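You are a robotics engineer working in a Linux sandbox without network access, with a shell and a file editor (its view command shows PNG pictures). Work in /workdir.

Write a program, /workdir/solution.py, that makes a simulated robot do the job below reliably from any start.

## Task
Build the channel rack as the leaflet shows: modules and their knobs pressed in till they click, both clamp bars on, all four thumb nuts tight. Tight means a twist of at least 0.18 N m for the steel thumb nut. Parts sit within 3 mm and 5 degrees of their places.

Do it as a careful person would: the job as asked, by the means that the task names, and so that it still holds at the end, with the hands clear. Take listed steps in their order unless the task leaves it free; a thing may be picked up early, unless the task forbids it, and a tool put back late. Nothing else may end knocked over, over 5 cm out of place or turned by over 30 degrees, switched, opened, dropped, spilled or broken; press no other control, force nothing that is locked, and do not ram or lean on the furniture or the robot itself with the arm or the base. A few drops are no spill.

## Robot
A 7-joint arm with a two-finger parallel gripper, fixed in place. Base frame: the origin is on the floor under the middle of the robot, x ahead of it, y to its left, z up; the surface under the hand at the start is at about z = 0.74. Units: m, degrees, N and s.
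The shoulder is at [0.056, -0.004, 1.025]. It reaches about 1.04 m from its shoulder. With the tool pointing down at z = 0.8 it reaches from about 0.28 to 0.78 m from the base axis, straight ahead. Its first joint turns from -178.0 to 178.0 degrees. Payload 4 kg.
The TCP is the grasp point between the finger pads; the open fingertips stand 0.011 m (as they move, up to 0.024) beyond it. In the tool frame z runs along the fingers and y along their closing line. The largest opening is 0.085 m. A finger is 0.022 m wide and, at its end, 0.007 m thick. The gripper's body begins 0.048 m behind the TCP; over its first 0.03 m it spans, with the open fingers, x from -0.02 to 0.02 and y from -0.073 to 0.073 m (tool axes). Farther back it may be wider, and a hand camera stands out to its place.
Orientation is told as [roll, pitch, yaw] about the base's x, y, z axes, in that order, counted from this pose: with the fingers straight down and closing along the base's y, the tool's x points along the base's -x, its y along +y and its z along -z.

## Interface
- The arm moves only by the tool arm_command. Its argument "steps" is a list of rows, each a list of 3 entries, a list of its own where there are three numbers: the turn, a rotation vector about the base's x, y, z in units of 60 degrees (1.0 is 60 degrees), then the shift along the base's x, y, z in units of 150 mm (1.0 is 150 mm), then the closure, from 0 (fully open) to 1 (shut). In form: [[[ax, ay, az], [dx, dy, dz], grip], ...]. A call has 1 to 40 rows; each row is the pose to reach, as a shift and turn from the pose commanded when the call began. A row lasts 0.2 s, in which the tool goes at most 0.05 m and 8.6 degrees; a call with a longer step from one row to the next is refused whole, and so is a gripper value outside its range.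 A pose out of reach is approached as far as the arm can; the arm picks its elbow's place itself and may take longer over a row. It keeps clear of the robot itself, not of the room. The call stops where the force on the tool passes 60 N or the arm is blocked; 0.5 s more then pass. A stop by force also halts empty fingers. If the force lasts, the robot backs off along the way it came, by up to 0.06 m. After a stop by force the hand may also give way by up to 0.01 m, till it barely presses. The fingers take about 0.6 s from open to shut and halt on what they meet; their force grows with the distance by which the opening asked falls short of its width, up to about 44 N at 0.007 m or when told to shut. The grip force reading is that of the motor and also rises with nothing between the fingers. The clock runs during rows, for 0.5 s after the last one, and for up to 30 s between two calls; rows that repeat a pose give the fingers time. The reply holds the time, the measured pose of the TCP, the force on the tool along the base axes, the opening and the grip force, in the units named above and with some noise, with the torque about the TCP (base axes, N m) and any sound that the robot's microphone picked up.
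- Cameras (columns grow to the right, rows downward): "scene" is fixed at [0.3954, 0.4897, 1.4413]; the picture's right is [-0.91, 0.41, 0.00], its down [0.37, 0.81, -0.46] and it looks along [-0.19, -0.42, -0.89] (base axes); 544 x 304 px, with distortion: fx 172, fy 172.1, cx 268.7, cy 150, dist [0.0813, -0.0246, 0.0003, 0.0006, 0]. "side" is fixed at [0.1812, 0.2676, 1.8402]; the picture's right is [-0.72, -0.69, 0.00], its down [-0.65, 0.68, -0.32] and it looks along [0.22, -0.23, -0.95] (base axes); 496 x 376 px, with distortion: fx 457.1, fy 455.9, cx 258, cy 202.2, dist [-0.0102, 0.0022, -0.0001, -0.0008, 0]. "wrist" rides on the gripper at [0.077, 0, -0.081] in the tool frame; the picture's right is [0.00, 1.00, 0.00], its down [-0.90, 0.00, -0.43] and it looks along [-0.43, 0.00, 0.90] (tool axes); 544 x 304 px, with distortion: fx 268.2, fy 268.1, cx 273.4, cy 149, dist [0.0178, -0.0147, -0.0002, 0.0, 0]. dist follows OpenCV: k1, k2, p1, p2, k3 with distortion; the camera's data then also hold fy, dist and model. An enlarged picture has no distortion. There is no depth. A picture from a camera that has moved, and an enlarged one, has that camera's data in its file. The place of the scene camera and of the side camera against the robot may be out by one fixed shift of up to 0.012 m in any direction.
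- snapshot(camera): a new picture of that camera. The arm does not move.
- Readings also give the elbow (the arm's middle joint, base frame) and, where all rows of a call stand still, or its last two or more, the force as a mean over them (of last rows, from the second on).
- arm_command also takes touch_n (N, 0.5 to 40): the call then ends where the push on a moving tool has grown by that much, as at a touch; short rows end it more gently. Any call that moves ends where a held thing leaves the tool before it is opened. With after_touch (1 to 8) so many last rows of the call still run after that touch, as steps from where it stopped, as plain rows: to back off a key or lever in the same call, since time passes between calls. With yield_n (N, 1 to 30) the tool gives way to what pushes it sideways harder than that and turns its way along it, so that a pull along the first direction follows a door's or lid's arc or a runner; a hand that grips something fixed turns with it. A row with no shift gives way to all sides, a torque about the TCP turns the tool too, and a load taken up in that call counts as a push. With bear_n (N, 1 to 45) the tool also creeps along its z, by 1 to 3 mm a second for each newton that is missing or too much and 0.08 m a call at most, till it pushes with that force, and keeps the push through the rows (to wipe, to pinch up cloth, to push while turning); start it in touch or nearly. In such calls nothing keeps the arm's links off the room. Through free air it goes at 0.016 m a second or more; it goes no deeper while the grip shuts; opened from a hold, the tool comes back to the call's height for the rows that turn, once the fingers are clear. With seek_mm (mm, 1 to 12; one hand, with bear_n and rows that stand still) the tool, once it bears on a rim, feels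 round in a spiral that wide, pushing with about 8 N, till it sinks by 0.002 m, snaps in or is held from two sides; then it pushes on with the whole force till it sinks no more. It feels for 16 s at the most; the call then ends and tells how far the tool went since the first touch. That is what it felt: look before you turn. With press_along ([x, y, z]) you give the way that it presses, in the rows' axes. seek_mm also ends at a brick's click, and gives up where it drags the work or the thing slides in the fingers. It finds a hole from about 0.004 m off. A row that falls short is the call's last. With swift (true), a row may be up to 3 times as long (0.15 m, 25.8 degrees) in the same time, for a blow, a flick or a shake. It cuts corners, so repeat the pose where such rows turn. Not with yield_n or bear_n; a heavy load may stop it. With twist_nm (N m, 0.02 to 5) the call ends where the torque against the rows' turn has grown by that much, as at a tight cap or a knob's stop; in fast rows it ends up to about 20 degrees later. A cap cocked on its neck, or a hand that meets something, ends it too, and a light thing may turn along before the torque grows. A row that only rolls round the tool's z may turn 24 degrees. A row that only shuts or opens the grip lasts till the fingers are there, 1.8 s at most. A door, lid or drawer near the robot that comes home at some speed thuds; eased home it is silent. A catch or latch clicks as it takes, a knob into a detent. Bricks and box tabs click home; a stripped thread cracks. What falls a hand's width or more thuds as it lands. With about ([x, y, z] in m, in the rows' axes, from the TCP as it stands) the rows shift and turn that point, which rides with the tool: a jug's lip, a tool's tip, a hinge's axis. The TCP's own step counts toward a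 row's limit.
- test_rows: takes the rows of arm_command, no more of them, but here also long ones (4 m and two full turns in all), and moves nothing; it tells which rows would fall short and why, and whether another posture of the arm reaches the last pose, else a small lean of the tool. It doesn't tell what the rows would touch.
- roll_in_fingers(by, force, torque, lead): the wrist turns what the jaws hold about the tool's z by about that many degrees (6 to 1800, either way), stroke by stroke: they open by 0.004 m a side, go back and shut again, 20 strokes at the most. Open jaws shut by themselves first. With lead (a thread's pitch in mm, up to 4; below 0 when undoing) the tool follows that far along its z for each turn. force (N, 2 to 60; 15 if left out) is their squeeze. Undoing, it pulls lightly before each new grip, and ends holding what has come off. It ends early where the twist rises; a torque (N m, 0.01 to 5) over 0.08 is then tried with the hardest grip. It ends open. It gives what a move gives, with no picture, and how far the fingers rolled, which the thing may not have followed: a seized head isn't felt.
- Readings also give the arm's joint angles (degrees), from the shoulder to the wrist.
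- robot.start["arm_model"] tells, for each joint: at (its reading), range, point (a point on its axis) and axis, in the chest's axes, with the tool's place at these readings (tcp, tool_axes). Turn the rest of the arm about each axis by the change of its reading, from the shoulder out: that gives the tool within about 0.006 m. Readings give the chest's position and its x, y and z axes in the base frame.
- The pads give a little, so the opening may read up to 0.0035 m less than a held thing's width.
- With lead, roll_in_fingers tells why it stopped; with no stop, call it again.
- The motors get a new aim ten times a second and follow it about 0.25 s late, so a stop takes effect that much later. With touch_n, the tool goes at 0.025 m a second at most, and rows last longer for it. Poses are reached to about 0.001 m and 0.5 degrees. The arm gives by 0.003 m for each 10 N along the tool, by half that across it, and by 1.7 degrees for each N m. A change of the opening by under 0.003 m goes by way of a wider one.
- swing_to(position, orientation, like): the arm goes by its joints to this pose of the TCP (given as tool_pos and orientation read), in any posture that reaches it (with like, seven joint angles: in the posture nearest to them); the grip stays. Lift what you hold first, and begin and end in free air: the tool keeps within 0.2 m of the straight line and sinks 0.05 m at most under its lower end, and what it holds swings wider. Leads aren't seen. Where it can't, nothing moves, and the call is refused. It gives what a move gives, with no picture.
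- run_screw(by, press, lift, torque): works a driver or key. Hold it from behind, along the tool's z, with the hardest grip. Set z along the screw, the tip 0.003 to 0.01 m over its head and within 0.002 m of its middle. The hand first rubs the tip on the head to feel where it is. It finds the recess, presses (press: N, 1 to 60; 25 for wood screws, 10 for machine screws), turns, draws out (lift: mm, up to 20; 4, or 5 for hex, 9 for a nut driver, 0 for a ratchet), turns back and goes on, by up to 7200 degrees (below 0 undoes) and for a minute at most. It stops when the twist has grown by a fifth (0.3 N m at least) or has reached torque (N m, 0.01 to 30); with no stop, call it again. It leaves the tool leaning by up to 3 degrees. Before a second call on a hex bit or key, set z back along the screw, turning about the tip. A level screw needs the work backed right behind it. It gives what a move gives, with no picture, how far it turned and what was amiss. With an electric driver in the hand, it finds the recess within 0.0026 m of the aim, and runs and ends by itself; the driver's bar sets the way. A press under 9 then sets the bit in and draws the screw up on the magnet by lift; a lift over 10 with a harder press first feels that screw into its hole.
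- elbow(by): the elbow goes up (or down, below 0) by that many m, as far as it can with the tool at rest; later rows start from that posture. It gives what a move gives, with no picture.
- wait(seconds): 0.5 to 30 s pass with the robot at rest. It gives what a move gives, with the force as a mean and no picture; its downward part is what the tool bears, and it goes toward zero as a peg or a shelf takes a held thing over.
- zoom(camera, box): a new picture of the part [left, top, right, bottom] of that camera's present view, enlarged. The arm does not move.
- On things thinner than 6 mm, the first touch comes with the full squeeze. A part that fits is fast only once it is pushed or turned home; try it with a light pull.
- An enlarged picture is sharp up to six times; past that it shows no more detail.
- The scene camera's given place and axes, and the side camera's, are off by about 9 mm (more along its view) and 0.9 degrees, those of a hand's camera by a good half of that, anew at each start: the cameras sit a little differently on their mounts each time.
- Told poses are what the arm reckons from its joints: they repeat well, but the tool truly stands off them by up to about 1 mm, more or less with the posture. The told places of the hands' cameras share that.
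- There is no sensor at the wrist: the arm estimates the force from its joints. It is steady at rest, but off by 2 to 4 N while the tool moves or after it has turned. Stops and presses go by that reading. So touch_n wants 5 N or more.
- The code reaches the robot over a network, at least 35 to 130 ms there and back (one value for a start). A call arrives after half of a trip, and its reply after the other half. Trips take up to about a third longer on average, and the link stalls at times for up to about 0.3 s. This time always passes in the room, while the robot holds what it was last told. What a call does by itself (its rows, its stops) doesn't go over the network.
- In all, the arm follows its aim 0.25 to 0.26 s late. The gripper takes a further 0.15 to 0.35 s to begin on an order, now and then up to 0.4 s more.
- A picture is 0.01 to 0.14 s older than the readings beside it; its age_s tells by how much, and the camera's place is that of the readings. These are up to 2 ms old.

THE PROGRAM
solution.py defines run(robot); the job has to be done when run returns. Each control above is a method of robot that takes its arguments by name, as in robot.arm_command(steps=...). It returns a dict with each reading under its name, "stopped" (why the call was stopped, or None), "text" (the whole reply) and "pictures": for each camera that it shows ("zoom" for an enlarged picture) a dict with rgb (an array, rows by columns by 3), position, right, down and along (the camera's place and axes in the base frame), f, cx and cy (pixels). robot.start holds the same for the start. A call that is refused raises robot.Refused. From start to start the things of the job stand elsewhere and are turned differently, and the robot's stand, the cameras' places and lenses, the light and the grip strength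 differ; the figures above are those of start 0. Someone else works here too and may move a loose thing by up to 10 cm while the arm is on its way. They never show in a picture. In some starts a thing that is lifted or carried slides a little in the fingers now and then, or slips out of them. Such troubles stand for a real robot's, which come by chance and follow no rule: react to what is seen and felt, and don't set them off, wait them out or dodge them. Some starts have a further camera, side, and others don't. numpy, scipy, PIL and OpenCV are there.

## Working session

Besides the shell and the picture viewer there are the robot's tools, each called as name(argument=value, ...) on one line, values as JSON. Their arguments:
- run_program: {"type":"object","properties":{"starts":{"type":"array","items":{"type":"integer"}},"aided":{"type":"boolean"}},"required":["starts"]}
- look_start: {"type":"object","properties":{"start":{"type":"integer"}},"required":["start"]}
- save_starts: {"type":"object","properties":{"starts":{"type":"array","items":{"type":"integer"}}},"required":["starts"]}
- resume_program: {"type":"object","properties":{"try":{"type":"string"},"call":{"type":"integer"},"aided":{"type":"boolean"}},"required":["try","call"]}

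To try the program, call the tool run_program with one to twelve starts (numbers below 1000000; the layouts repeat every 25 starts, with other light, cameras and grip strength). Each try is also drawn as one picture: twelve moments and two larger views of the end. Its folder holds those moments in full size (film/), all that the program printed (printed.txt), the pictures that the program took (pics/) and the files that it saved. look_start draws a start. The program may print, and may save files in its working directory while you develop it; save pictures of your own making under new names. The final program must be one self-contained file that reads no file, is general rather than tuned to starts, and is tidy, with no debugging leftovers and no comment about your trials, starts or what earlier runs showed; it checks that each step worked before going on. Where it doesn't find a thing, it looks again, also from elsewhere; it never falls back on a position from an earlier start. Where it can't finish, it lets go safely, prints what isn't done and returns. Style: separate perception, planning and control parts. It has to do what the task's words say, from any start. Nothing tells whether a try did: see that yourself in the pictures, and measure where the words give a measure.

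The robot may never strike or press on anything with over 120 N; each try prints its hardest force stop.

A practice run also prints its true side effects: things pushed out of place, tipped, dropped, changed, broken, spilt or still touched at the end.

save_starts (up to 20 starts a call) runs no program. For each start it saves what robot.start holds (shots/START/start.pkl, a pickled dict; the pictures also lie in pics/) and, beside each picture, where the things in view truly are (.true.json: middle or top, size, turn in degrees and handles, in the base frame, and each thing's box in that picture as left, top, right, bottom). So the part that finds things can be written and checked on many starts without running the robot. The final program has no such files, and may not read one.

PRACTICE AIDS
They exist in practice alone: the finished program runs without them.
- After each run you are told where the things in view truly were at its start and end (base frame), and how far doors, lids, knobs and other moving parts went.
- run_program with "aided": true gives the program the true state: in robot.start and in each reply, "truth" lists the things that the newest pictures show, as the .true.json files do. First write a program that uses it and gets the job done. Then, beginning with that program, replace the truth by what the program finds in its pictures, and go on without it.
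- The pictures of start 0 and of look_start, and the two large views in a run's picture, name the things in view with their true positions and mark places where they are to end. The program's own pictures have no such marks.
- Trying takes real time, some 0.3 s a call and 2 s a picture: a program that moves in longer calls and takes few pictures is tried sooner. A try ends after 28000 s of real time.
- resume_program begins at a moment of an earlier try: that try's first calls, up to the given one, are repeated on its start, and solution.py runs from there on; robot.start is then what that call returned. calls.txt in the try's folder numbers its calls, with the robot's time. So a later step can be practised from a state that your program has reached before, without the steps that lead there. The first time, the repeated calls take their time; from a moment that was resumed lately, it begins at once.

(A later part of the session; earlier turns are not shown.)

```bash
cd /workdir && cat src/00_head.py src/10_parts.py
```

```text
"""Builds the channel rack: seven modules, six knobs, two clamp bars and four thumb nuts.

The file has four parts: geometry and part drawings, perception, planning, and control.
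Lengths are in metres and angles in degrees unless a name says otherwise. A pose is a 4x4 matrix.
"""
import contextlib
import copy
import functools
import itertools
from dataclasses import dataclass, replace

import cv2
import numpy as np
from scipy.optimize import least_squares, linear_sum_assignment
from scipy.spatial import ConvexHull
from scipy.spatial.transform import Rotation

# ======================================================================================
# Geometry
# ======================================================================================

MM = 0.001
UP = np.array([0.0, 0.0, 1.0])


def pose(rotation=np.eye(3), position=(0.0, 0.0, 0.0)):
    out = np.eye(4)
    out[:3, :3] = rotation
    out[:3, 3] = position
    return out


def shift(x=0.0, y=0.0, z=0.0):
    return pose(position=(x, y, z))


def turn(axis, degrees):
    """Pose that turns about the named axis."""
    c, s = np.cos(np.radians(degrees)), np.sin(np.radians(degrees))
    i = ("xyz".index(axis) + 1) % 3
    j = (i + 1) % 3
    out = np.eye(4)
    out[i, i], out[i, j], out[j, i], out[j, j] = c, -s, s, c
    return out


def upright(position, yaw=0.0):
    return shift(*position) @ turn("z", yaw)


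def inverse(frame):
    return pose(frame[:3, :3].T, -frame[:3, :3].T @ frame[:3, 3])


def apply(frame, points):
    return np.asarray(points, float) @ frame[:3, :3].T + frame[:3, 3]


def from_twist(twist):
    """Pose from a shift and a rotation vector in radians."""
    return pose(cv2.Rodrigues(np.array(twist[3:], float))[0], twist[:3])


def to_twist(frame):
    return np.r_[frame[:3, 3], Rotation.from_matrix(frame[:3, :3]).as_rotvec()]


def unit(vectors):
    return vectors / np.maximum(np.linalg.norm(vectors, axis=-1, keepdims=True), 1e-12)


def wrap(degrees):
    return (degrees + 180.0) % 360.0 - 180.0


def bearing(vector):
    return float(np.degrees(np.arctan2(vector[1], vector[0])))


def yaw_of(frame):
    return bearing(frame[:3, 0])


def tilt_of(frame):
    return float(np.degrees(np.arccos(np.clip(frame[2, 2], -1.0, 1.0))))


def apart(a, b):
    """Horizontal distance between two poses."""
    return float(np.linalg.norm(a[:2, 3] - b[:2, 3]))


def angle_between(a, b):
    return float(np.degrees(np.linalg.norm(to_twist(inverse(a) @ b)[3:])))


def raised(frame, height):
    return shift(z=height) @ frame


def hand_pose(position, heading, lean=0.0):
    """Tool pose with the camera toward `heading` and the fingers swung that way by `lean`."""
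    return upright(position, heading) @ turn("y", -lean) @ turn("x", 180.0)


# ======================================================================================
# Drawings of the parts and of the hand
# ======================================================================================
# Rack frame: middle of its top face, x along the row as read from the front, y to the back.
# A module's frame is the middle of its face plate, y toward the label. Knobs, bars and nuts have
# theirs in the middle of the top face.

LEAFLET_ORDER = ("white", "red", "yellow", "blue", "orange", "purple", "green")
KNOB_COLOURS = LEAFLET_ORDER[1:]

TABLE_HEIGHT = 0.74

RACK = np.array([354.0, 144.0, 63.0]) * MM
SLOT = np.array([38.0, 102.0]) * MM
SLOT_PITCH = 42 * MM
STUD_AT = np.array([162.0, 60.0]) * MM
STUD_RADIUS, STUD_HEIGHT = 3 * MM, 27 * MM
COLLAR_RADIUS, COLLAR_HEIGHT = 8 * MM, 3 * MM

PLATE = np.array([41.0, 128.0, 3.0]) * MM
MODULE_BODY = np.array([37.0, 100.0]) * MM
MODULE_HEIGHT, MODULE_CHAMFER = 53 * MM, 25 * MM
HANDLE = np.array([12.0, 24.0, 22.0]) * MM
HANDLE_Y = -34 * MM
SHAFT_Y, SHAFT_RADIUS, SHAFT_HEIGHT = 18 * MM, 3 * MM, 13 * MM
DIAL_Y, DIAL_RADIUS, DOT_RADIUS = 18.2 * MM, 14.6 * MM, 0.95 * MM
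LAMP_Y, LAMP_RADIUS = 24.2 * MM, 3.9 * MM

KNOB_RADIUS, KNOB_FACE_RADIUS, KNOB_CAP_RADIUS, KNOB_HEIGHT = 10 * MM, 8.5 * MM, 5 * MM, 18 * MM
BAR = np.array([348.0, 16.0, 10.0]) * MM
BAR_HOLE_RADIUS = 4.2 * MM
REST, BATTEN, BATTEN_X = np.array([360.0, 90.0, 8.0]) * MM, np.array([10.0, 90.0, 8.0]) * MM, 100 * MM
BAR_REST_Y, BAR_REST_HEIGHT = 25 * MM, REST[2] + BATTEN[2] + BAR[2]
NUT_RADIUS, NUT_FACE_RADIUS, NUT_HOLE_RADIUS = 12.9 * MM, 12.5 * MM, 3.2 * MM
BOSS_RADIUS = 7.5 * MM
NUT_HEIGHT, KNURL_HEIGHT, THREAD_PITCH, THREAD_TRAVEL = 15 * MM, 11 * MM, 1 * MM, 6 * MM
TRAY, TRAY_WALL, TRAY_FLOOR = np.array([235.0, 335.0, 12.0]) * MM, 2.5 * MM, 4 * MM
LEAFLET, LEAFLET_SLOPE = np.array([424.0, 305.0]) * MM, 60.0

FULL_OPENING = 85.3 * MM
FINGER_HALF_WIDTH = 11 * MM
CAMERA_MOUNT = shift(0.077, 0.0, -0.0812) @ turn("y", -25.5) @ turn("z", 90.0)


def slot_x(index):
    return (index - 3) * SLOT_PITCH


def fingertip(opening):
    """How far the fingertips stand beyond the grasp point; the linkage swings them out as they shut."""
    return float(np.sqrt(0.0575 ** 2 - (0.037 - (FULL_OPENING - opening) / 2) ** 2)) - 0.033


def both_sides(blocks):
    return np.array(blocks + [((low[0], -high[1], low[2]), (high[0], -low[1], high[2])) for low, high in blocks])


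def finger_blocks(opening):
    """Boxes (low corner, high corner) in the tool frame that enclose both fingers."""
    tip, half = fingertip(opening), opening / 2
    return both_sides([((-0.011, half, tip - 0.018), (0.011, half + 0.0072, tip)),
                       ((-0.011, half, tip - 0.038), (0.011, half + 0.0135, tip - 0.018)),
                       ((-0.0145, half + 0.002, tip - 0.046), (0.0145, half + 0.022, tip - 0.038)),
                       ((-0.020, 0.006 + half / 2, -0.075), (0.020, half + 0.033, tip - 0.045))])


def body_blocks(opening):
    """Boxes for the rest of the hand: finger links, palm, camera and wrist."""
    tip, half = fingertip(opening), opening / 2
    links = both_sides([((-0.020, 0.0, -0.095), (0.020, 0.046 + 0.55 * half, tip - 0.062)),
                        ((-0.020, 0.0, -0.095), (0.020, 0.064 + 0.1 * half, tip - 0.080))])
    return np.concatenate([links, [((-0.038, -0.048, -0.170), (0.038, 0.048, -0.075)),
                                   ((0.035, -0.065, -0.135), (0.110, 0.065, -0.060)),
                                   ((-0.055, -0.055, -0.360), (0.055, 0.055, -0.170))]])


def hand_blocks(opening):
    return np.concatenate([finger_blocks(opening), body_blocks(opening)])


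def centred(size, x=0.0, y=0.0, top=0.0):
    """A box of the given size whose top face has its middle at the given place."""
    return (x - size[0] / 2, y - size[1] / 2, top - size[2]), (x + size[0] / 2, y + size[1] / 2, top)


BLOCKS = {
    "module": np.array([centred(PLATE), centred((*MODULE_BODY, MODULE_HEIGHT)), centred(HANDLE, 0, HANDLE_Y, HANDLE[2]),
                        centred((2 * SHAFT_RADIUS, 2 * SHAFT_RADIUS, SHAFT_HEIGHT), 0, SHAFT_Y, SHAFT_HEIGHT)]),
    "knob": np.array([centred((2 * KNOB_RADIUS, 2 * KNOB_RADIUS, KNOB_HEIGHT))]),
    "nut": np.array([centred((2 * NUT_RADIUS, 2 * NUT_RADIUS, NUT_HEIGHT))]),
    "bar": np.array([centred(BAR)]),
}
HEIGHT = {"module": MODULE_HEIGHT, "knob": KNOB_HEIGHT, "nut": NUT_HEIGHT, "bar": BAR[2]}
FITTED_HEIGHT = {"module": PLATE[2], "knob": PLATE[2] + 3 * MM + KNOB_HEIGHT, "bar": PLATE[2] + BAR[2],
                 "nut": PLATE[2] + BAR[2] + NUT_HEIGHT}


def corners(low, high):
    return np.array(list(itertools.product(*zip(low, high))))


def fill(blocks, step=5 * MM):
    """Points that fill the boxes."""
    counts = [np.ceil(np.subtract(high, low) / step).astype(int) + 1 for low, high in blocks]
    return np.vstack([list(itertools.product(*map(np.linspace, low, high, count)))
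                      for (low, high), count in zip(blocks, counts)])


def top_points(blocks, step=5 * MM):
    """Points that cover the top faces of the boxes."""
    return fill([((*low[:2], high[2]), high) for low, high in blocks], step)


def extent(kind, frame, margin=10 * MM):
    """The corners of a box round a part."""
    return apply(frame, corners(BLOCKS[kind][:, 0].min(axis=0) - margin, BLOCKS[kind][:, 1].max(axis=0) + margin))


# An outline is an array with a point and the edge's direction there in each row.


def line(a, b, step=2 * MM, least=2):
    a, b = np.array(a, float), np.array(b, float)
    count = max(least, int(np.linalg.norm(b - a) / step))
    where = (np.arange(count)[:, None] + 0.5) / count
    return np.c_[a + where * (b - a), np.tile(unit(b - a), (count, 1))]


def rectangle(width, depth, x=0.0, y=0.0, z=0.0, step=2 * MM, trim=1.5 * MM):
    w, d = width / 2, depth / 2
    return np.vstack([line((x - w + trim, y + s * d, z), (x + w - trim, y + s * d, z), step) for s in (-1, 1)]
                     + [line((x + s * w, y - d + trim, z), (x + s * w, y + d - trim, z), step) for s in (-1, 1)])


def circle(radius, x=0.0, y=0.0, z=0.0, count=40):
    angle = np.linspace(0, 2 * np.pi, count, endpoint=False)
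    c, s, o = np.cos(angle), np.sin(angle), np.zeros(count)
    return np.c_[x + radius * c, y + radius * s, z + o, -s, c, o]


def facing(outline, eye, centre=(0.0, 0.0)):
    """The rows of a closed level outline whose outer side is turned to the eye."""
    normal = np.c_[outline[:, 4], -outline[:, 3]]
    normal *= np.sign(np.sum(normal * (outline[:, :2] - centre), axis=1))[:, None]
    return np.sum(normal * (eye[:2] - outline[:, :2]), axis=1) > 0


def flanks(radius, x, y, low, high, eye, step=1 * MM):
    """The two sides of an upright cylinder as the eye sees them."""
    toward = eye[:2] - (x, y)
    if np.linalg.norm(toward) < 0.2 * abs(eye[2] - high):
        return np.zeros((0, 6))
    side = radius * unit(np.array([-toward[1], toward[0]]))
    return np.vstack([line((x + s * side[0], y + s * side[1], low), (x + s * side[0], y + s * side[1], high), step)
                      for s in (-1, 1)])


def hidden(points, eye, low, high):
    """Which points a box hides from the eye."""
    ray = eye - points
    ray = np.where(np.abs(ray) < 1e-9, 1e-9, ray)
    a, b = (np.array(low) - points) / ray, (np.array(high) - points) / ray
    enter, leave = np.minimum(a, b).max(axis=1), np.maximum(a, b).min(axis=1)
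    return (enter < leave) & (leave > 1e-3) & (enter < 1.0)


def plate_outline(eye):
    return rectangle(*PLATE[:2])


def module_outline(eye):
    top, bottom = rectangle(*PLATE[:2]), rectangle(*PLATE[:2], z=-PLATE[2])
    edges = np.vstack([top, bottom[facing(bottom, eye)]])
    low, high = np.array([-7 * MM, HANDLE_Y - 13 * MM, 0.0]), np.array([7 * MM, HANDLE_Y + 13 * MM, HANDLE[2] + MM])
    return edges[~hidden(edges[:, :3], eye, low, high)]


def handle_outline(eye):
    return rectangle(*(HANDLE[:2] - 0.6 * MM), y=HANDLE_Y, z=HANDLE[2] - 0.3 * MM, step=1 * MM)


def whole_module_outline(eye):
    return np.vstack([module_outline(eye), handle_outline(eye)])


def dial_outline(eye):
    dots = [circle(DOT_RADIUS, DIAL_RADIUS * np.sin(angle), DIAL_Y + DIAL_RADIUS * np.cos(angle), count=8)
            for angle in np.radians(np.linspace(-135.0, 135.0, 11))]
    return np.vstack(dots)


def lamp_outline(eye):
    return circle(LAMP_RADIUS, y=LAMP_Y, count=48)


def joined(*shapes):
    return lambda eye: np.vstack([shape(eye) for shape in shapes])


def placed(shape, frame):
    """The outline of a shape that stands at `frame`."""
    def outline(eye):
        rows = shape(apply(inverse(frame), eye))
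        return np.c_[apply(frame, rows[:, :3]), rows[:, 3:] @ frame[:3, :3].T]
    return outline


def knob_face_outline(eye):
    return np.vstack([circle(KNOB_CAP_RADIUS), circle(9.4 * MM)])


def nut_face_outline(eye):
    return np.vstack([circle(NUT_HOLE_RADIUS), circle(NUT_FACE_RADIUS)])


def knob_outline(eye):
    rim = circle(KNOB_RADIUS, z=-1.5 * MM)
    return np.vstack([circle(KNOB_CAP_RADIUS), circle(KNOB_FACE_RADIUS, count=24), rim[~facing(rim, eye)],
                      flanks(KNOB_RADIUS, 0.0, 0.0, -KNOB_HEIGHT, -2 * MM, eye, 2 * MM)])


def nut_outline(eye):
    return np.vstack([circle(NUT_HOLE_RADIUS, count=32), circle(NUT_FACE_RADIUS, count=48),
                      flanks(NUT_RADIUS, 0.0, 0.0, -KNURL_HEIGHT, 0.0, eye, 2 * MM)])


def bar_outline(eye):
    ends = [line((s * BAR[0] / 2, -6.5 * MM, 0), (s * BAR[0] / 2, 6.5 * MM, 0), 1 * MM) for s in (-1, 1)]
    holes = [circle(BAR_HOLE_RADIUS, x=s * STUD_AT[0], count=28) for s in (-1, 1)]
    return np.vstack([rectangle(*BAR[:2], step=4 * MM)] + ends + holes)


def tray_outline(eye):
    return np.vstack([rectangle(*(TRAY[:2] - inset), step=4 * MM, trim=12 * MM) for inset in (0.0, 2 * TRAY_WALL)])


def leaflet_outline(eye):
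    return rectangle(*LEAFLET, y=LEAFLET[1] / 2, step=4 * MM)


def rack_outline(filled=(), knobs=(), bars=()):
    """Outline of the rack with modules and knobs in the given slots and bars on the given sides (-1 is the front)."""
    case = [rectangle(*RACK[:2], step=3 * MM)]
    case += [rectangle(*SLOT, x=slot_x(i), step=3 * MM) for i in range(7) if i not in filled]
    case += [circle(COLLAR_RADIUS, sx * STUD_AT[0], sy * STUD_AT[1], COLLAR_HEIGHT, 24)
             for sx in (-1, 1) for sy in (-1, 1) if sy not in bars]
    case += [rectangle(*PLATE[:2], x=slot_x(i), z=PLATE[2], step=6 * MM) for i in filled]
    case += [circle(radius, slot_x(i), SHAFT_Y, FITTED_HEIGHT["knob"], 16)
             for i in knobs for radius in (KNOB_CAP_RADIUS, KNOB_FACE_RADIUS)]
    edges = np.vstack(case)
    covers = [((-BAR[0] / 2, s * STUD_AT[1] - BAR[1] / 2, 0.0), (BAR[0] / 2, s * STUD_AT[1] + BAR[1] / 2, 14 * MM))
              for s in bars]
    covers += [centred((17 * MM, 17 * MM, KNOB_HEIGHT), slot_x(i), SHAFT_Y, FITTED_HEIGHT["knob"] - MM) for i in knobs]

    def outline(eye):
        seen = np.ones(len(edges), bool)
        for low, high in covers:
            seen &= ~hidden(edges[:, :3], eye, low, high)
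        return edges[seen]
    return outline


class Solid:
    """A part as a few convex pieces. Called with an eye, it gives the outline from that side, whichever it is."""

    SKETCH_ROWS, SKETCH_STEP = 40, 10.0

    def __init__(self, pieces, step):
        self.hulls = [ConvexHull(piece) for piece in pieces]
        self.vertices = np.vstack(pieces)[ConvexHull(np.vstack(pieces)).vertices]
        self.middle = (self.vertices.min(axis=0) + self.vertices.max(axis=0)) / 2
        self.size = np.ptp(self.vertices, axis=0)
        inside = fill([(self.middle - self.size / 2 + 3 * MM, self.middle + self.size / 2 - 3 * MM)], self.size / 5)
        depths = [(inside @ hull.equations[:, :3].T + hull.equations[:, 3]).max(axis=1) for hull in self.hulls]
        self.core = inside[np.min(depths, axis=0) < -2 * MM][::3] - self.middle
        edges, normals, weights = [], [], []
        for hull in self.hulls:
            for (face, corner), other in np.ndenumerate(hull.neighbors):
                pair = hull.equations[[face, other], :3]
                if face < other and pair[0] @ pair[1] < 0.9999:
                    a, b = hull.points[np.delete(hull.simplices[face], corner)]
                    edges.append(line(a, b, step, least=1))
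                    normals += [pair] * len(edges[-1])
                    weights += [np.linalg.norm(b - a) ** 0.6 / len(edges[-1])] * len(edges[-1])
        self.edges, self.normals, self.weights = np.vstack(edges), np.array(normals), np.array(weights)
        self.sharp = np.sum(self.normals[:, 0] * self.normals[:, 1], axis=1) < 0.8

    def __call__(self, eye):
        return self.edges[self.visible(eye)]

    def visible(self, eye):
        lit = np.sum(self.normals * (eye - self.edges[:, :3])[:, None], axis=2) > 0
        rows = np.flatnonzero(np.where(self.sharp, lit.any(axis=1), lit[:, 0] != lit[:, 1]))
        return rows[~self.hides(self.edges[rows, :3], eye)]

    def hides(self, points, eye):
        out = np.zeros(len(points), bool)
        for hull in self.hulls:
            normals, offsets = hull.equations[:, :3].T, hull.equations[:, 3] + 0.1 * MM
            rate = (eye - points) @ normals
            rate[np.abs(rate) < 1e-9] = 1e-9
            crossing = -(points @ normals + offsets) / rate
            out |= np.where(rate < 0, crossing, 0.0).max(axis=1) < np.where(rate < 0, 1.0, crossing).min(axis=1)
        return out

    def sketch(self, toward):
        """A few outline points, their directions, and points just inside and just outside the silhouette.

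        Short edges get more than their share of the points, since they tell more.
        """
        def spread(weights):
            return np.searchsorted(np.cumsum(weights) / weights.sum(), (np.arange(self.SKETCH_ROWS) + 0.5) / self.SKETCH_ROWS)

        eye = self.middle + 0.4 * toward
        visible = self.visible(eye)
        points, along = np.hsplit(self.edges[visible], 2)
        across = np.cross(along, unit(eye - points))
        lengths, across = self.weights[visible] * np.linalg.norm(across, axis=1), 0.08 * np.median(self.size) * unit(across)
        left, right = (self.hides(2 * probes - eye, eye) for probes in (points + across, points - across))
        rows, border = spread(lengths), spread(lengths * (left != right))
        points, inward = points - self.middle, np.where(left[:, None], across, -across)
        return points[rows], along[rows], (points + inward)[border], (points - inward)[border]

    def sketches(self):
        return np.array([[self.sketch(apply(turn("z", azimuth) @ turn("y", polar), UP))
                          for azimuth in np.arange(-180.0, 181.0, self.SKETCH_STEP)]
                         for polar in np.arange(0.0, 181.0, self.SKETCH_STEP)], np.float32)

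    def sketched(self, directions):
        """The nearest of the stored sketches for each of many directions."""
        x, y, z = directions.T
        angles = np.degrees([np.arctan2(np.hypot(x, y), z), np.arctan2(y, x) + np.pi])
        return self.sketches[tuple(np.round(angles / self.SKETCH_STEP).astype(int))]


def turned(*rings, x=0.0, y=0.0, count=24):
    """The corners of a round piece with the given (radius, height) rings."""
    return np.vstack([circle(radius, x, y, z, count)[:, :3] for radius, z in rings])


def spot(radius, z, x=0.0):
    """A round mark or hole on a level face."""
    return turned((radius, z - 0.2 * MM), (radius, z + 0.2 * MM), x=x, count=12)


MODULE_PROFILE = ((-MODULE_BODY[1] / 2, -PLATE[2]), (MODULE_BODY[1] / 2, -PLATE[2]), (-MODULE_BODY[1] / 2, -MODULE_HEIGHT),
                  (MODULE_BODY[1] / 2, MODULE_CHAMFER - MODULE_HEIGHT), (MODULE_BODY[1] / 2 - MODULE_CHAMFER, -MODULE_HEIGHT))
SOLIDS = {
    "module": Solid([corners(*BLOCKS["module"][0]), corners(*BLOCKS["module"][2]),
                     np.array([(side * MODULE_BODY[0] / 2, y, z) for side in (-1, 1) for y, z in MODULE_PROFILE])], 4 * MM),
    "knob": Solid([turned((KNOB_FACE_RADIUS, 0.0), (9.5 * MM, -1.5 * MM), (KNOB_RADIUS, -KNOB_HEIGHT)),
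                   spot(KNOB_CAP_RADIUS, 0.0), spot(SHAFT_RADIUS, -KNOB_HEIGHT)], 2 * MM),
    "nut": Solid([turned((NUT_FACE_RADIUS, 0.0), (NUT_FACE_RADIUS, -KNURL_HEIGHT)),
                  turned((BOSS_RADIUS, -KNURL_HEIGHT), (BOSS_RADIUS, -NUT_HEIGHT), count=16),
                  spot(NUT_HOLE_RADIUS, 0.0), spot(NUT_HOLE_RADIUS, -NUT_HEIGHT)], 2 * MM),
    "bar": Solid([corners(*BLOCKS["bar"][0])]
                 + [spot(BAR_HOLE_RADIUS, z, side * STUD_AT[0]) for side in (-1, 1) for z in (0.0, -BAR[2])], 5 * MM),
}
```

```bash
cd /workdir && cat src/20_vision.py
```

```text
# ======================================================================================
# Perception
# ======================================================================================


class View:
    """One undistorted picture of the hand camera, with the hand's pose when it was taken."""

    def __init__(self, picture, opening, correction=None):
        axes = np.c_[picture["right"], picture["down"], picture["along"]]
        self.told = pose(Rotation.from_matrix(axes).as_matrix(), picture["position"])
        self.tool = self.told @ inverse(CAMERA_MOUNT)
        self.rgb = np.ascontiguousarray(picture["rgb"], np.float32)
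        self.f, self.centre = float(picture["f"]), np.array([picture["cx"], picture["cy"]], float)
        self.opening = opening
        self.calibrate(correction)

    def calibrate(self, correction):
        """Applies the camera's true seat on its mount and masks the fingers."""
        self.camera = self.told if correction is None else self.told @ correction
        self.eye = self.camera[:3, 3]
        self.clear = np.ones(self.rgb.shape[:2], np.uint8)
        margin = 9 * MM if correction is None else 1.2 * MM
        for low, high in finger_blocks(self.opening):
            self.cover(self.tool, low - margin, high + margin)

    def copy(self):
        """The same view with a mask of its own."""
        other = copy.copy(self)
        other.clear = self.clear.copy()
        return other

    def cover(self, frame, low, high):
        """Masks what a box hides."""
        pixels, depth = self.project(apply(frame, corners(low, high)))
        if depth.min() > 0.005:
            cv2.fillConvexPoly(self.clear, cv2.convexHull(np.clip(pixels, -2e4, 2e4).astype(np.int32)), 0)

    def project(self, points):
        local = (np.asarray(points) - self.eye) @ self.camera[:3, :3]
        depth = local[..., 2]
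        return self.centre + self.f * local[..., :2] / np.maximum(depth, 1e-3)[..., None], depth

    def sample(self, pixels, image=None):
        """Colours at the given pixels (rows by columns by 2) and whether they are in clear view."""
        grid = np.clip(pixels, -1e4, 1e4).astype(np.float32)
        colours = cv2.remap(self.rgb if image is None else image, grid, None, cv2.INTER_LINEAR,
                            borderMode=cv2.BORDER_REPLICATE)
        return colours, cv2.remap(self.clear, grid, None, cv2.INTER_NEAREST) > 0

    def colours(self, frame, points):
        """Colours of those points of a frame that are in clear view."""
        colours, clear = self.sample(self.project(apply(frame, points))[0][None])
        return colours[clear]

    def pixel_size(self, point):
        return float(max(self.project(point)[1], 0.02)) / self.f

    def rectify(self, frame, half_x, half_y, cell):
        """The picture laid onto the frame's xy plane; rows run along y and the middle is its origin."""
        xs = np.arange(-round(half_x / cell), round(half_x / cell) + 1) * cell
        ys = np.arange(-round(half_y / cell), round(half_y / cell) + 1) * cell
        plane = frame[:3, 3] + xs[None, :, None] * frame[:3, 0] + ys[:, None, None] * frame[:3, 1]
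        blur = 0.45 * cell / self.pixel_size(frame[:3, 3])
        image = cv2.GaussianBlur(self.rgb, (0, 0), blur) if blur > 0.5 else self.rgb
        pixels, depth = self.project(plane)
        colours, clear = self.sample(pixels, image)
        return colours, clear & (depth > 0.02)


def edge_field(image, clear):
    """Per cell, the edge's direction as a doubled-angle vector whose length saturates at 1."""
    smooth = cv2.GaussianBlur(image, (0, 0), 0.7)
    gx, gy = cv2.Sobel(smooth, cv2.CV_32F, 1, 0) / 8, cv2.Sobel(smooth, cv2.CV_32F, 0, 1) / 8
    xx, yy, xy = (gx * gx).sum(axis=2), (gy * gy).sum(axis=2), (gx * gy).sum(axis=2)
    inner = cv2.erode(clear.astype(np.uint8), np.ones((3, 3), np.uint8)) > 0
    grain = np.median((xx + yy)[inner]) if inner.any() else 0.0
    weight = inner / (xx + yy + np.clip(12.0 * grain, 16.0, 150.0))
    return np.dstack([(xx - yy) * weight, 2 * xy * weight]).astype(np.float32)


def match_scores(edges, outline, eye, cell):
    """How well the outline, shifted to each cell, lies on edges of its own direction (-1 to 1)."""
    def flatten(points):
        return eye[:2] + (points[:, :2] - eye[:2]) * (eye[2] / (eye[2] - points[:, 2]))[:, None]

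    spots = flatten(outline[:, :3])
    along = flatten(outline[:, :3] + 1e-4 * outline[:, 3:]) - spots
    doubled = 2 * np.arctan2(along[:, 1], along[:, 0]) + np.pi
    reach = np.ceil(np.abs(spots).max(axis=0) / cell).astype(int) + 1
    kernel = np.zeros((2 * reach[1] + 2, 2 * reach[0] + 2, 2), np.float32)
    place = spots / cell + reach
    base = np.floor(place).astype(int)
    for offset in itertools.product((0, 1), repeat=2):
        share = np.prod(1 - np.abs(place - base - offset), axis=1) / len(spots)
        np.add.at(kernel, (base[:, 1] + offset[1], base[:, 0] + offset[0]),
                  share[:, None] * np.c_[np.cos(doubled), np.sin(doubled)])
    return sum(cv2.filter2D(edges[..., k], -1, kernel[..., k], anchor=tuple(int(r) for r in reach),
                            borderType=cv2.BORDER_CONSTANT) for k in (0, 1))


def search(views, shape, guess, radius, yaws=(0.0,), cell=None, count=1, spacing=20 * MM):
    """The best places of a shape in the guess's plane, as (score, pose), best first."""
    eye = apply(inverse(guess), views[0].eye)
    radius = np.broadcast_to(radius, 2)
    outlines = []
    for yaw in yaws:
        spin = turn("z", yaw)
        outline = shape(apply(inverse(spin), eye))
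        outlines.append(np.c_[apply(spin, outline[:, :3]), apply(spin, outline[:, 3:])])
    half = np.abs(np.vstack(outlines)[:, :2]).max(axis=0) + 6 * MM + radius
    cell = cell or max(0.9 * views[0].pixel_size(guess[:3, 3]), half.max() / 220, 0.3 * MM)
    planes = [view.rectify(guess, half[0], half[1], cell) for view in views]
    edges = sum(edge_field(*plane) for plane in planes)
    edges /= np.maximum(np.sum([clear for _, clear in planes], axis=0), 1)[..., None]
    best, best_yaw = np.full(edges.shape[:2], -1.0, np.float32), np.zeros(edges.shape[:2], np.float32)
    for yaw, outline in zip(yaws, outlines):
        scores = match_scores(edges, outline, eye, cell)
        best_yaw[scores > best] = yaw
        best = np.maximum(best, scores)
    ys, xs = (np.indices(best.shape) - np.array(best.shape)[:, None, None] // 2) * cell
    best[(np.abs(xs) > radius[0] + cell / 2) | (np.abs(ys) > radius[1] + cell / 2)] = -1.0
    found = []
    for _ in range(count):
        at = np.unravel_index(np.argmax(best), best.shape)
        found.append((float(best[at]), guess @ upright((xs[at], ys[at], 0.0), float(best_yaw[at]))))
        best[np.hypot(xs - xs[at], ys - ys[at]) < spacing] = -1.0
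    return found


@dataclass
class Fit:
    """A fitted pose, the share of the visible outline that lies on edges, and the pictures' information."""
    pose: np.ndarray
    support: float
    seen: float
    information: np.ndarray


def edge_offsets(view, outline, frame, reach):
    """For each visible outline point: the offset to the nearest edge, its weight and its Jacobian."""
    points = apply(frame, outline[:, :3])
    pixels, depth = view.project(points)
    along = view.project(points + 1e-4 * outline[:, 3:] @ frame[:3, :3].T)[0] - pixels
    along = unit(along)
    normal = np.c_[-along[:, 1], along[:, 0]]
    size = np.maximum(depth, 0.02) / view.f
    span = max(3, int(np.ceil(reach / np.median(size)))) + 3
    steps = np.arange(-span, span + 1.0)
    grid = pixels[:, None] + steps[None, :, None] * normal[:, None]
    strips = [view.sample(grid + side * along[:, None]) for side in (-1.5, 0.0, 1.5)]
    visible = strips[1][1][:, span - 3:span + 4].all(axis=1) & (depth > 0.02)
    slope = cv2.filter2D(sum(strip for strip, _ in strips) / 3, -1, np.array([[-1, -2.5, 0, 2.5, 1]], np.float32) / 9,
                         borderType=cv2.BORDER_REPLICATE)
    strength = np.linalg.norm(slope, axis=2) * strips[1][1]
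    left, middle, right = strength[:, :-2], strength[:, 1:-1], strength[:, 2:]
    peak = (middle >= left) & (middle > right) & (middle > 3.0)
    where = steps[1:-1] + 0.5 * (left - right) / np.minimum(left - 2 * middle + right, -1e-6)
    width = np.maximum(reach / size, 1.2)[:, None]
    merit = peak * np.sqrt(middle) * np.exp(-0.5 * np.minimum((where / width) ** 2, 50.0)) * (np.abs(where) < 2 * width)
    rows, chosen = np.arange(len(points)), merit.argmax(axis=1)
    contrast = middle[rows, chosen]
    weight = (merit[rows, chosen] > 0) * contrast / (contrast + 8.0)

    slant = np.sum(normal * (pixels - view.centre), axis=1) / view.f
    push = (np.c_[normal, -slant] @ view.camera[:3, :3].T @ frame[:3, :3]) / size[:, None]
    jacobian = np.c_[push, np.cross(outline[:, :3], push)]
    offset = np.where(weight > 0, where[rows, chosen], 0.0)
    return offset[visible], weight[visible], jacobian[visible], size[visible]


def fit_pose(views, shape, start, spread, prior=None, reaches=(1.5 * MM, 0.8 * MM, 0.5 * MM, 0.35 * MM)):
    """Refines a pose on the edges in the pictures.

    `spread` tells how far it may differ from `prior`: x, y, z in mm and three turns in degrees.
    """
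    prior = start if prior is None else prior
    stiffness = np.diag(1 / np.r_[np.array(spread[:3]) * MM, np.radians(spread[3:])] ** 2)
    frame, support, seen, information = start, 0.0, 0.0, np.zeros((6, 6))
    for reach in reaches:
        outlines = [shape(apply(inverse(frame), view.eye)) for view in views]
        parts = [edge_offsets(view, outline, frame, reach) for view, outline in zip(views, outlines)]
        offset, weight, jacobian, size = (np.concatenate(column) for column in zip(*parts))
        if len(offset) < 8:
            return Fit(frame, 0.0, 0.0, np.zeros((6, 6)))
        scale = np.maximum(0.5 * reach / size, 0.5)
        noise = np.maximum(0.4 * MM / size, 1.0)
        drift, step = to_twist(inverse(prior) @ frame), np.zeros(6)
        for _ in range(5):
            trust = weight / (1 + ((offset - jacobian @ step) / scale) ** 2) / noise ** 2
            information = jacobian.T @ (jacobian * trust[:, None])
            step = np.linalg.solve(information + stiffness, jacobian.T @ (trust * offset) - stiffness @ drift)
        frame = frame @ from_twist(step)
        support = float(np.mean((weight > 0) & (np.abs(offset - jacobian @ step) < np.maximum(noise, reach / size))))
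        seen = len(offset) / max(len(outline) for outline in outlines)
    return Fit(frame, support, seen, information)


def calibrate_hand_camera(views, fits):
    """The camera's seat on its mount and the rack's pose, from fits of the rack in several views."""
    slack = np.diag(np.r_[[0.4 * MM] * 3, [0.0015] * 3] ** 2)
    seen = [inverse(view.camera) @ fit.pose for view, fit in zip(views, fits)]
    whiteners = [np.linalg.cholesky(np.linalg.inv(4 * np.linalg.inv(fit.information) + slack)).T for fit in fits]
    first = upright(fits[0].pose[:3, 3], yaw_of(fits[0].pose))

    def unpack(x):
        return from_twist(x[:6] * 1e-3), first @ from_twist(np.r_[x[6:9], 0.0, 0.0, x[9]] * 1e-3)

    def misfit(x):
        correction, rack = unpack(x)
        return np.concatenate([whiten @ to_twist(inverse(view.told @ correction @ local) @ rack)
                               for view, local, whiten in zip(views, seen, whiteners)] + [x[:3] / 6.0, x[3:6] / 12.0])

    solution = least_squares(misfit, np.zeros(10), loss="soft_l1", f_scale=2.0)
    return *unpack(solution.x), float(np.sqrt(np.mean(solution.fun ** 2)))


# ---- Finding the parts ---------------------------------------------------------------


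@dataclass(eq=False)
class Thing:
    """A part as last seen: its kind, pose, mean colour, how well it matched and the name of its colour.

    A fallen part does not stand as loose parts of its kind do.
    """
    kind: str
    pose: np.ndarray
    rgb: np.ndarray
    quality: float
    colour: str = ""
    fallen: bool = False

    def __str__(self):
        return f"{self.colour} {self.kind}".strip()


def ground_point(view, height, pixel):
    ray = view.camera[:3, :3] @ np.r_[(np.array(pixel) - view.centre) / view.f, 1.0]
    return view.eye + ray * (height - view.eye[2]) / min(ray[2], -0.3)


def field_of_view(view, height):
    """The middle (as a level pose) and half sizes of what the view shows at the given height."""
    rows, columns = view.clear.shape
    middle = upright(ground_point(view, height, (columns / 2, rows / 2)), yaw_of(view.camera))
    ends = apply(inverse(middle), [ground_point(view, height, p) for p in corners((0, 0), (columns, rows))])
    low, high = np.clip(ends.min(axis=0), -0.4, 0.4), np.clip(ends.max(axis=0), -0.4, 0.4)
    return middle @ shift(*(low + high) / 2), (high - low)[:2] / 2


def showing(views, frame, points, share=0.7):
    """The views that show most of the given points."""
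    return [view for view in views if len(view.colours(frame, points)) >= share * len(points)]


def chroma(rgb):
    return (np.max(rgb, axis=-1) - np.min(rgb, axis=-1)) / (np.max(rgb, axis=-1) + 10.0)


def hue(rgb):
    return float(cv2.cvtColor(np.array([[rgb]], np.float32), cv2.COLOR_RGB2HSV)[0, 0, 0])


def paint(views, frame, points):
    """The colour at the points in the view with the least glare, and how evenly they are coloured."""
    samples = [view.colours(frame, points) for view in views]
    samples = [sample for sample in samples if len(sample) > len(points) / 3]
    if not samples:
        return np.zeros(3), 0.0
    middles = [np.median(sample, axis=0) for sample in samples]
    even = [np.mean(np.linalg.norm(sample - middle, axis=1) < 18 + 0.16 * np.linalg.norm(middle))
            for sample, middle in zip(samples, middles)]
    return max(middles, key=chroma), float(np.median(even))


def distinct(candidates, spacing):
    """The best of (score, pose) pairs that lie at least `spacing` apart."""
    kept = []
    for score, frame in sorted(candidates, key=lambda candidate: -candidate[0]):
        if all(apart(frame, other) > spacing for _, other in kept):
            kept.append((score, frame))
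    return kept


def ring(radius, count=20):
    return circle(radius, count=count)[:, :3]


PAINT_SPOTS = {
    "module": MM * np.array([(x, y, 0) for x in (-16, 16) for y in range(-60, 11, 10)]
                            + [(x, y, 0) for x in (-16, -8, 0, 8, 16) for y in (60, -12, -59)]),
    "knob": ring(7.2 * MM),
    "nut": np.vstack([ring(6 * MM), ring(10 * MM)]),
    "bar": MM * np.array([(x, y, 0) for x in range(-150, 151, 20) for y in (-4, 4)]),
}


def check_module(views, score, frame):
    """The module at a candidate place, with its way round read from the handle, or None."""
    views = showing(views, frame, PAINT_SPOTS["module"], 0.6)
    if paint(views, frame, PAINT_SPOTS["module"])[1] < 0.5:
        return None
    frame = fit_pose(views, plate_outline, frame, (10, 10, 1, 1, 1, 5), reaches=(3 * MM, 2 * MM, MM)).pose
    rgb, even = paint(views, frame, PAINT_SPOTS["module"])
    if even < 0.75:
        return None
    ways = [frame, frame @ turn("z", 180.0)]
    handles = [max(search([view], handle_outline, way, 2.5 * MM, cell=0.8 * MM)[0][0] for view in views)
               for way in ways]
    fit = fit_pose(views, whole_module_outline, ways[int(np.argmax(handles))], (10, 10, 0.5, 0.5, 0.5, 5),
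                   reaches=(1.5 * MM, MM))
    if max(handles) < 0.35 or abs(handles[0] - handles[1]) < 0.15 or fit.support < 0.6:
        return None
    return Thing("module", fit.pose, rgb, (score + even + fit.support + max(handles)) / 4)


def check_round(kind, views, score, frame):
    """The knob or nut at a candidate place, or None."""
    views = showing(views, frame, PAINT_SPOTS[kind], 0.8)
    if not views:
        return None
    fit = fit_pose(views, knob_outline if kind == "knob" else nut_outline, frame, (5, 5, 1, 0.01, 0.01, 0.01),
                   reaches=(2 * MM, MM, MM))
    rgb, even = paint(views, fit.pose, PAINT_SPOTS[kind])
    if kind == "knob":
        plausible = score > 0.62 and fit.support > 0.55 and chroma(rgb) > 0.12
    else:
        plausible = score > 0.75 and fit.support > 0.4 and chroma(rgb) < 0.24
    return Thing(kind, fit.pose, rgb, (score + even + fit.support) / 3) if plausible and even > 0.7 else None


def find_things(kind, views, table):
    """The upright modules, knobs or nuts that the views show, best first."""
    shape, yaws, cell = {"module": (plate_outline, np.arange(0.0, 180.0, 4.0), 2 * MM),
                         "knob": (knob_face_outline, (0.0,), MM), "nut": (nut_face_outline, (0.0,), MM)}[kind]
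    candidates = []
    for view in views:
        middle, radius = field_of_view(view, table + TRAY_FLOOR / 2 + HEIGHT[kind])
        candidates += search([view], shape, middle, radius, yaws, cell, count=8, spacing=15 * cell)
    things = [check_module(views, score, frame) if kind == "module" else check_round(kind, views, score, frame)
              for score, frame in distinct([c for c in candidates if c[0] > 0.5], 3 * MM)]
    kept = []
    for thing in sorted(filter(None, things), key=lambda thing: -thing.quality):
        if all(apart(thing.pose, other.pose) > 17 * cell for other in kept):
            kept.append(thing)
    return kept


FINE = (1.2 * MM, 0.7 * MM, 0.45 * MM, 0.3 * MM)


def outline_of(thing):
    if thing.kind == "module":
        return joined(whole_module_outline, lamp_outline if thing.colour == "white" else dial_outline)
    return {"knob": knob_outline, "nut": nut_outline, "bar": bar_outline}[thing.kind]


def measure(shape, view, expected, radius, spread, turns=(0.0,)):
    """A fit of a shape that lies within `radius` of the expected pose."""
    _, start = search([view], shape, expected, radius, turns)[0]
    return fit_pose([view], shape, start, spread, reaches=FINE)


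def likeliest_slide(view, shape, pads):
    """Where a shape that sat at `pads` fits the picture best after sliding and swinging between the fingers."""
    scale = min(1.0, view.pixel_size(pads[:3, 3]) / (0.55 * MM))
    edges = edge_field(cv2.resize(view.rgb, None, fx=scale, fy=scale, interpolation=cv2.INTER_AREA),
                       cv2.resize(view.clear, None, fx=scale, fy=scale, interpolation=cv2.INTER_NEAREST))
    outline = shape(apply(inverse(pads), view.eye))
    offsets = MM * np.array([(x, 0.0, z) for x in np.arange(-9.0, 9.1, 0.75) for z in np.arange(-6.0, 14.1, 0.8)])
    best = (-np.inf, pads)
    for angle in np.arange(-21.0, 21.1, 1.5):
        swung = pads @ turn("y", angle)
        points = apply(swung, outline[:, :3])
        along = view.project(points + 1e-4 * outline[:, 3:] @ swung[:3, :3].T)[0] - view.project(points)[0]
        doubled = 2 * np.arctan2(along[:, 1], along[:, 0]) + np.pi
        pixels = (view.project(points + (offsets @ pads[:3, :3].T)[:, None])[0] + 0.5) * scale - 0.5
        met = cv2.remap(edges, np.clip(pixels, -1e4, 1e4).astype(np.float32), None, cv2.INTER_LINEAR)
        scores = np.mean(met[..., 0] * np.cos(doubled) + met[..., 1] * np.sin(doubled), axis=1)
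        scores -= 0.5 * np.linalg.norm(offsets, axis=1) + abs(angle) / 1000
        if scores.max() > best[0]:
            best = (scores.max(), pads @ shift(*offsets[scores.argmax()]) @ turn("y", angle))
    return best[1]


def measure_in_fingers(view, thing, seat):
    """A fit of a held part that was last known to sit at `seat` in the tool frame.

    Of a bar only the long edges show, and they don't tell how it has slid.
    """
    pads = view.tool @ shift(z=fingertip(view.opening) - 6 * MM)
    local = inverse(pads) @ view.tool @ seat
    shape = placed(outline_of(thing), local)
    swing = 1.5 if thing.kind in ("module", "bar") else 0.4
    _, start = search([view], outline_of(thing), view.tool @ seat, (0.0, 2 * MM) if thing.kind == "bar" else 2 * MM)[0]
    fit = fit_pose([view], shape, start @ inverse(local), (1, 1, 0.4, 0.3, swing, 0.5), reaches=FINE)
    if thing.kind != "bar":
        slid = fit_pose([view], shape, likeliest_slide(view, shape, pads), (1, 1, 1, 0.3, swing, 0.5), reaches=FINE)
        fit = slid if slid.support > fit.support + 0.08 else fit
    return replace(fit, pose=fit.pose @ local)


def find_bars(views, near, radius, yaws):
    """The bars that lie level near the given pose."""
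    bars = []
    for score, frame in search(views, bar_outline, near, radius, yaws, 1.5 * MM, count=2, spacing=18 * MM):
        fit = fit_pose(views, bar_outline, frame, (10, 10, 3, 0.01, 0.5, 5), reaches=(2 * MM, 1.5 * MM, 1.2 * MM))
        rgb, _ = paint(views, fit.pose, PAINT_SPOTS["bar"])
        if score > 0.7 and fit.support > 0.7 and chroma(rgb) < 0.24:
            bars.append(Thing("bar", fit.pose, rgb, score))
    return bars


def find_rack(view, outline, near):
    """The best fit of the rack in the view, with its front toward the side of `near`'s front."""
    found = search([view], outline, near, (0.35, 0.2), np.arange(-90.0, 90.0, 2.0), 2.5 * MM, count=3)
    return max((fit_pose([view], outline, frame, (20, 20, 10, 1.5, 1.5, 3), reaches=np.array([4, 3, 2, 1.5, 1]) * MM)
                for _, frame in found), key=lambda fit: fit.support)


def find_trays(views, rack):
    """The poses of the trays' rims, at most one on either side of the rack."""
    trays = []
    for side in (-1, 1):
        middle = rack @ shift(side * 0.34, 0.0, TRAY[2] - RACK[2])
        score, frame = search(views, tray_outline, middle, (0.11, 0.15), np.arange(-24.0, 24.1, 0.5), 1.5 * MM)[0]
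        near = showing(views, frame, tray_outline(None)[:, :3], 0.15)
        if score > 0.27 and near:
            starts = [frame @ shift(x * MM, y * MM) for x, y in itertools.product((-6, -3, 0, 3, 6), repeat=2)]
            fits = [fit_pose(near, tray_outline, start, (2, 2, 0.5, 0.01, 0.01, 1), reaches=(1.5 * MM, MM)) for start in starts]
            trays.append(max(fits, key=lambda fit: fit.support).pose)
    return trays


class Room:
    """For each spot of the table, how far round it the pictures show plain, empty surface."""

    HALF, CELL = (0.6, 0.3), 2 * MM

    def __init__(self, views, rack):
        self.frame = rack @ shift(z=TRAY_FLOOR - RACK[2])
        planes = [view.rectify(self.frame, *self.HALF, self.CELL) for view in views]
        seen = np.sum([clear for _, clear in planes], axis=0)
        edges = sum(np.linalg.norm(edge_field(*plane), axis=2) for plane in planes) / np.maximum(seen, 1)
        plain = (cv2.GaussianBlur(edges, (0, 0), 1.0) < 0.22) & (seen > 0)
        self.radius = cv2.distanceTransform(plain.astype(np.uint8), cv2.DIST_L2, 5) * self.CELL

    def at(self, points):
        cells = np.round((apply(inverse(self.frame), points)[:, :2] + self.HALF) / self.CELL).astype(int)
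        return self.radius[cells[:, 1], cells[:, 0]]


def find_leaflet(view, rack):
    """The pose of the leaflet's foot, or None."""
    guesses = [rack @ upright((0.0, y, -RACK[2]), yaw) @ turn("x", LEAFLET_SLOPE)
               for y in np.arange(0.09, 0.26, 0.012) for yaw in np.arange(-12.0, 12.1, 3.0)]
    _, frame = max((search([view], leaflet_outline, guess, (0.13, 6 * MM), cell=3 * MM)[0] for guess in guesses),
                   key=lambda found: found[0])
    fit = fit_pose([view], leaflet_outline, frame, (30, 3, 30, 1, 8, 1), reaches=(8 * MM, 5 * MM, 3 * MM, 2 * MM, MM))
    return fit.pose if fit.support > 0.7 else None


HUES = {"red": 5.0, "orange": 23.0, "yellow": 48.0, "green": 122.0, "blue": 221.0, "purple": 276.0}


def washed_out(rgb):
    """Whether a warm colour is so bright that its hue can't be trusted."""
    return rgb[0] > 248.0 and chroma(rgb) > 0.1 and 30.0 < hue(rgb) < 70.0


def colour_cost(rgb, name):
    if name == "white":
        return 400.0 * max(chroma(rgb) - 0.15, 0.0) + 0.5 * max(120.0 - np.max(rgb), 0.0)
    return abs(wrap(hue(rgb) - HUES[name])) + 400.0 * max(0.24 - chroma(rgb), 0.0)


def name_colours(things, names):
    """Gives each name to at most one of the things, and returns those that got one."""
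    others = [name for name in LEAFLET_ORDER if name not in names]
    things = [thing for thing in things if min(colour_cost(thing.rgb, name) for name in names)
              < min([colour_cost(thing.rgb, name) + 12.0 for name in others] + [60.0])]
    if not things:
        return []
    costs = np.array([[min(colour_cost(thing.rgb, name), 60.0) ** 2 + 400.0 * (1.0 - thing.quality) for name in names]
                      for thing in things])
    named = []
    for row, column in zip(*linear_sum_assignment(costs)):
        if colour_cost(things[row].rgb, names[column]) < 60.0:
            things[row].colour = names[column]
            named.append(things[row])
    return named
```

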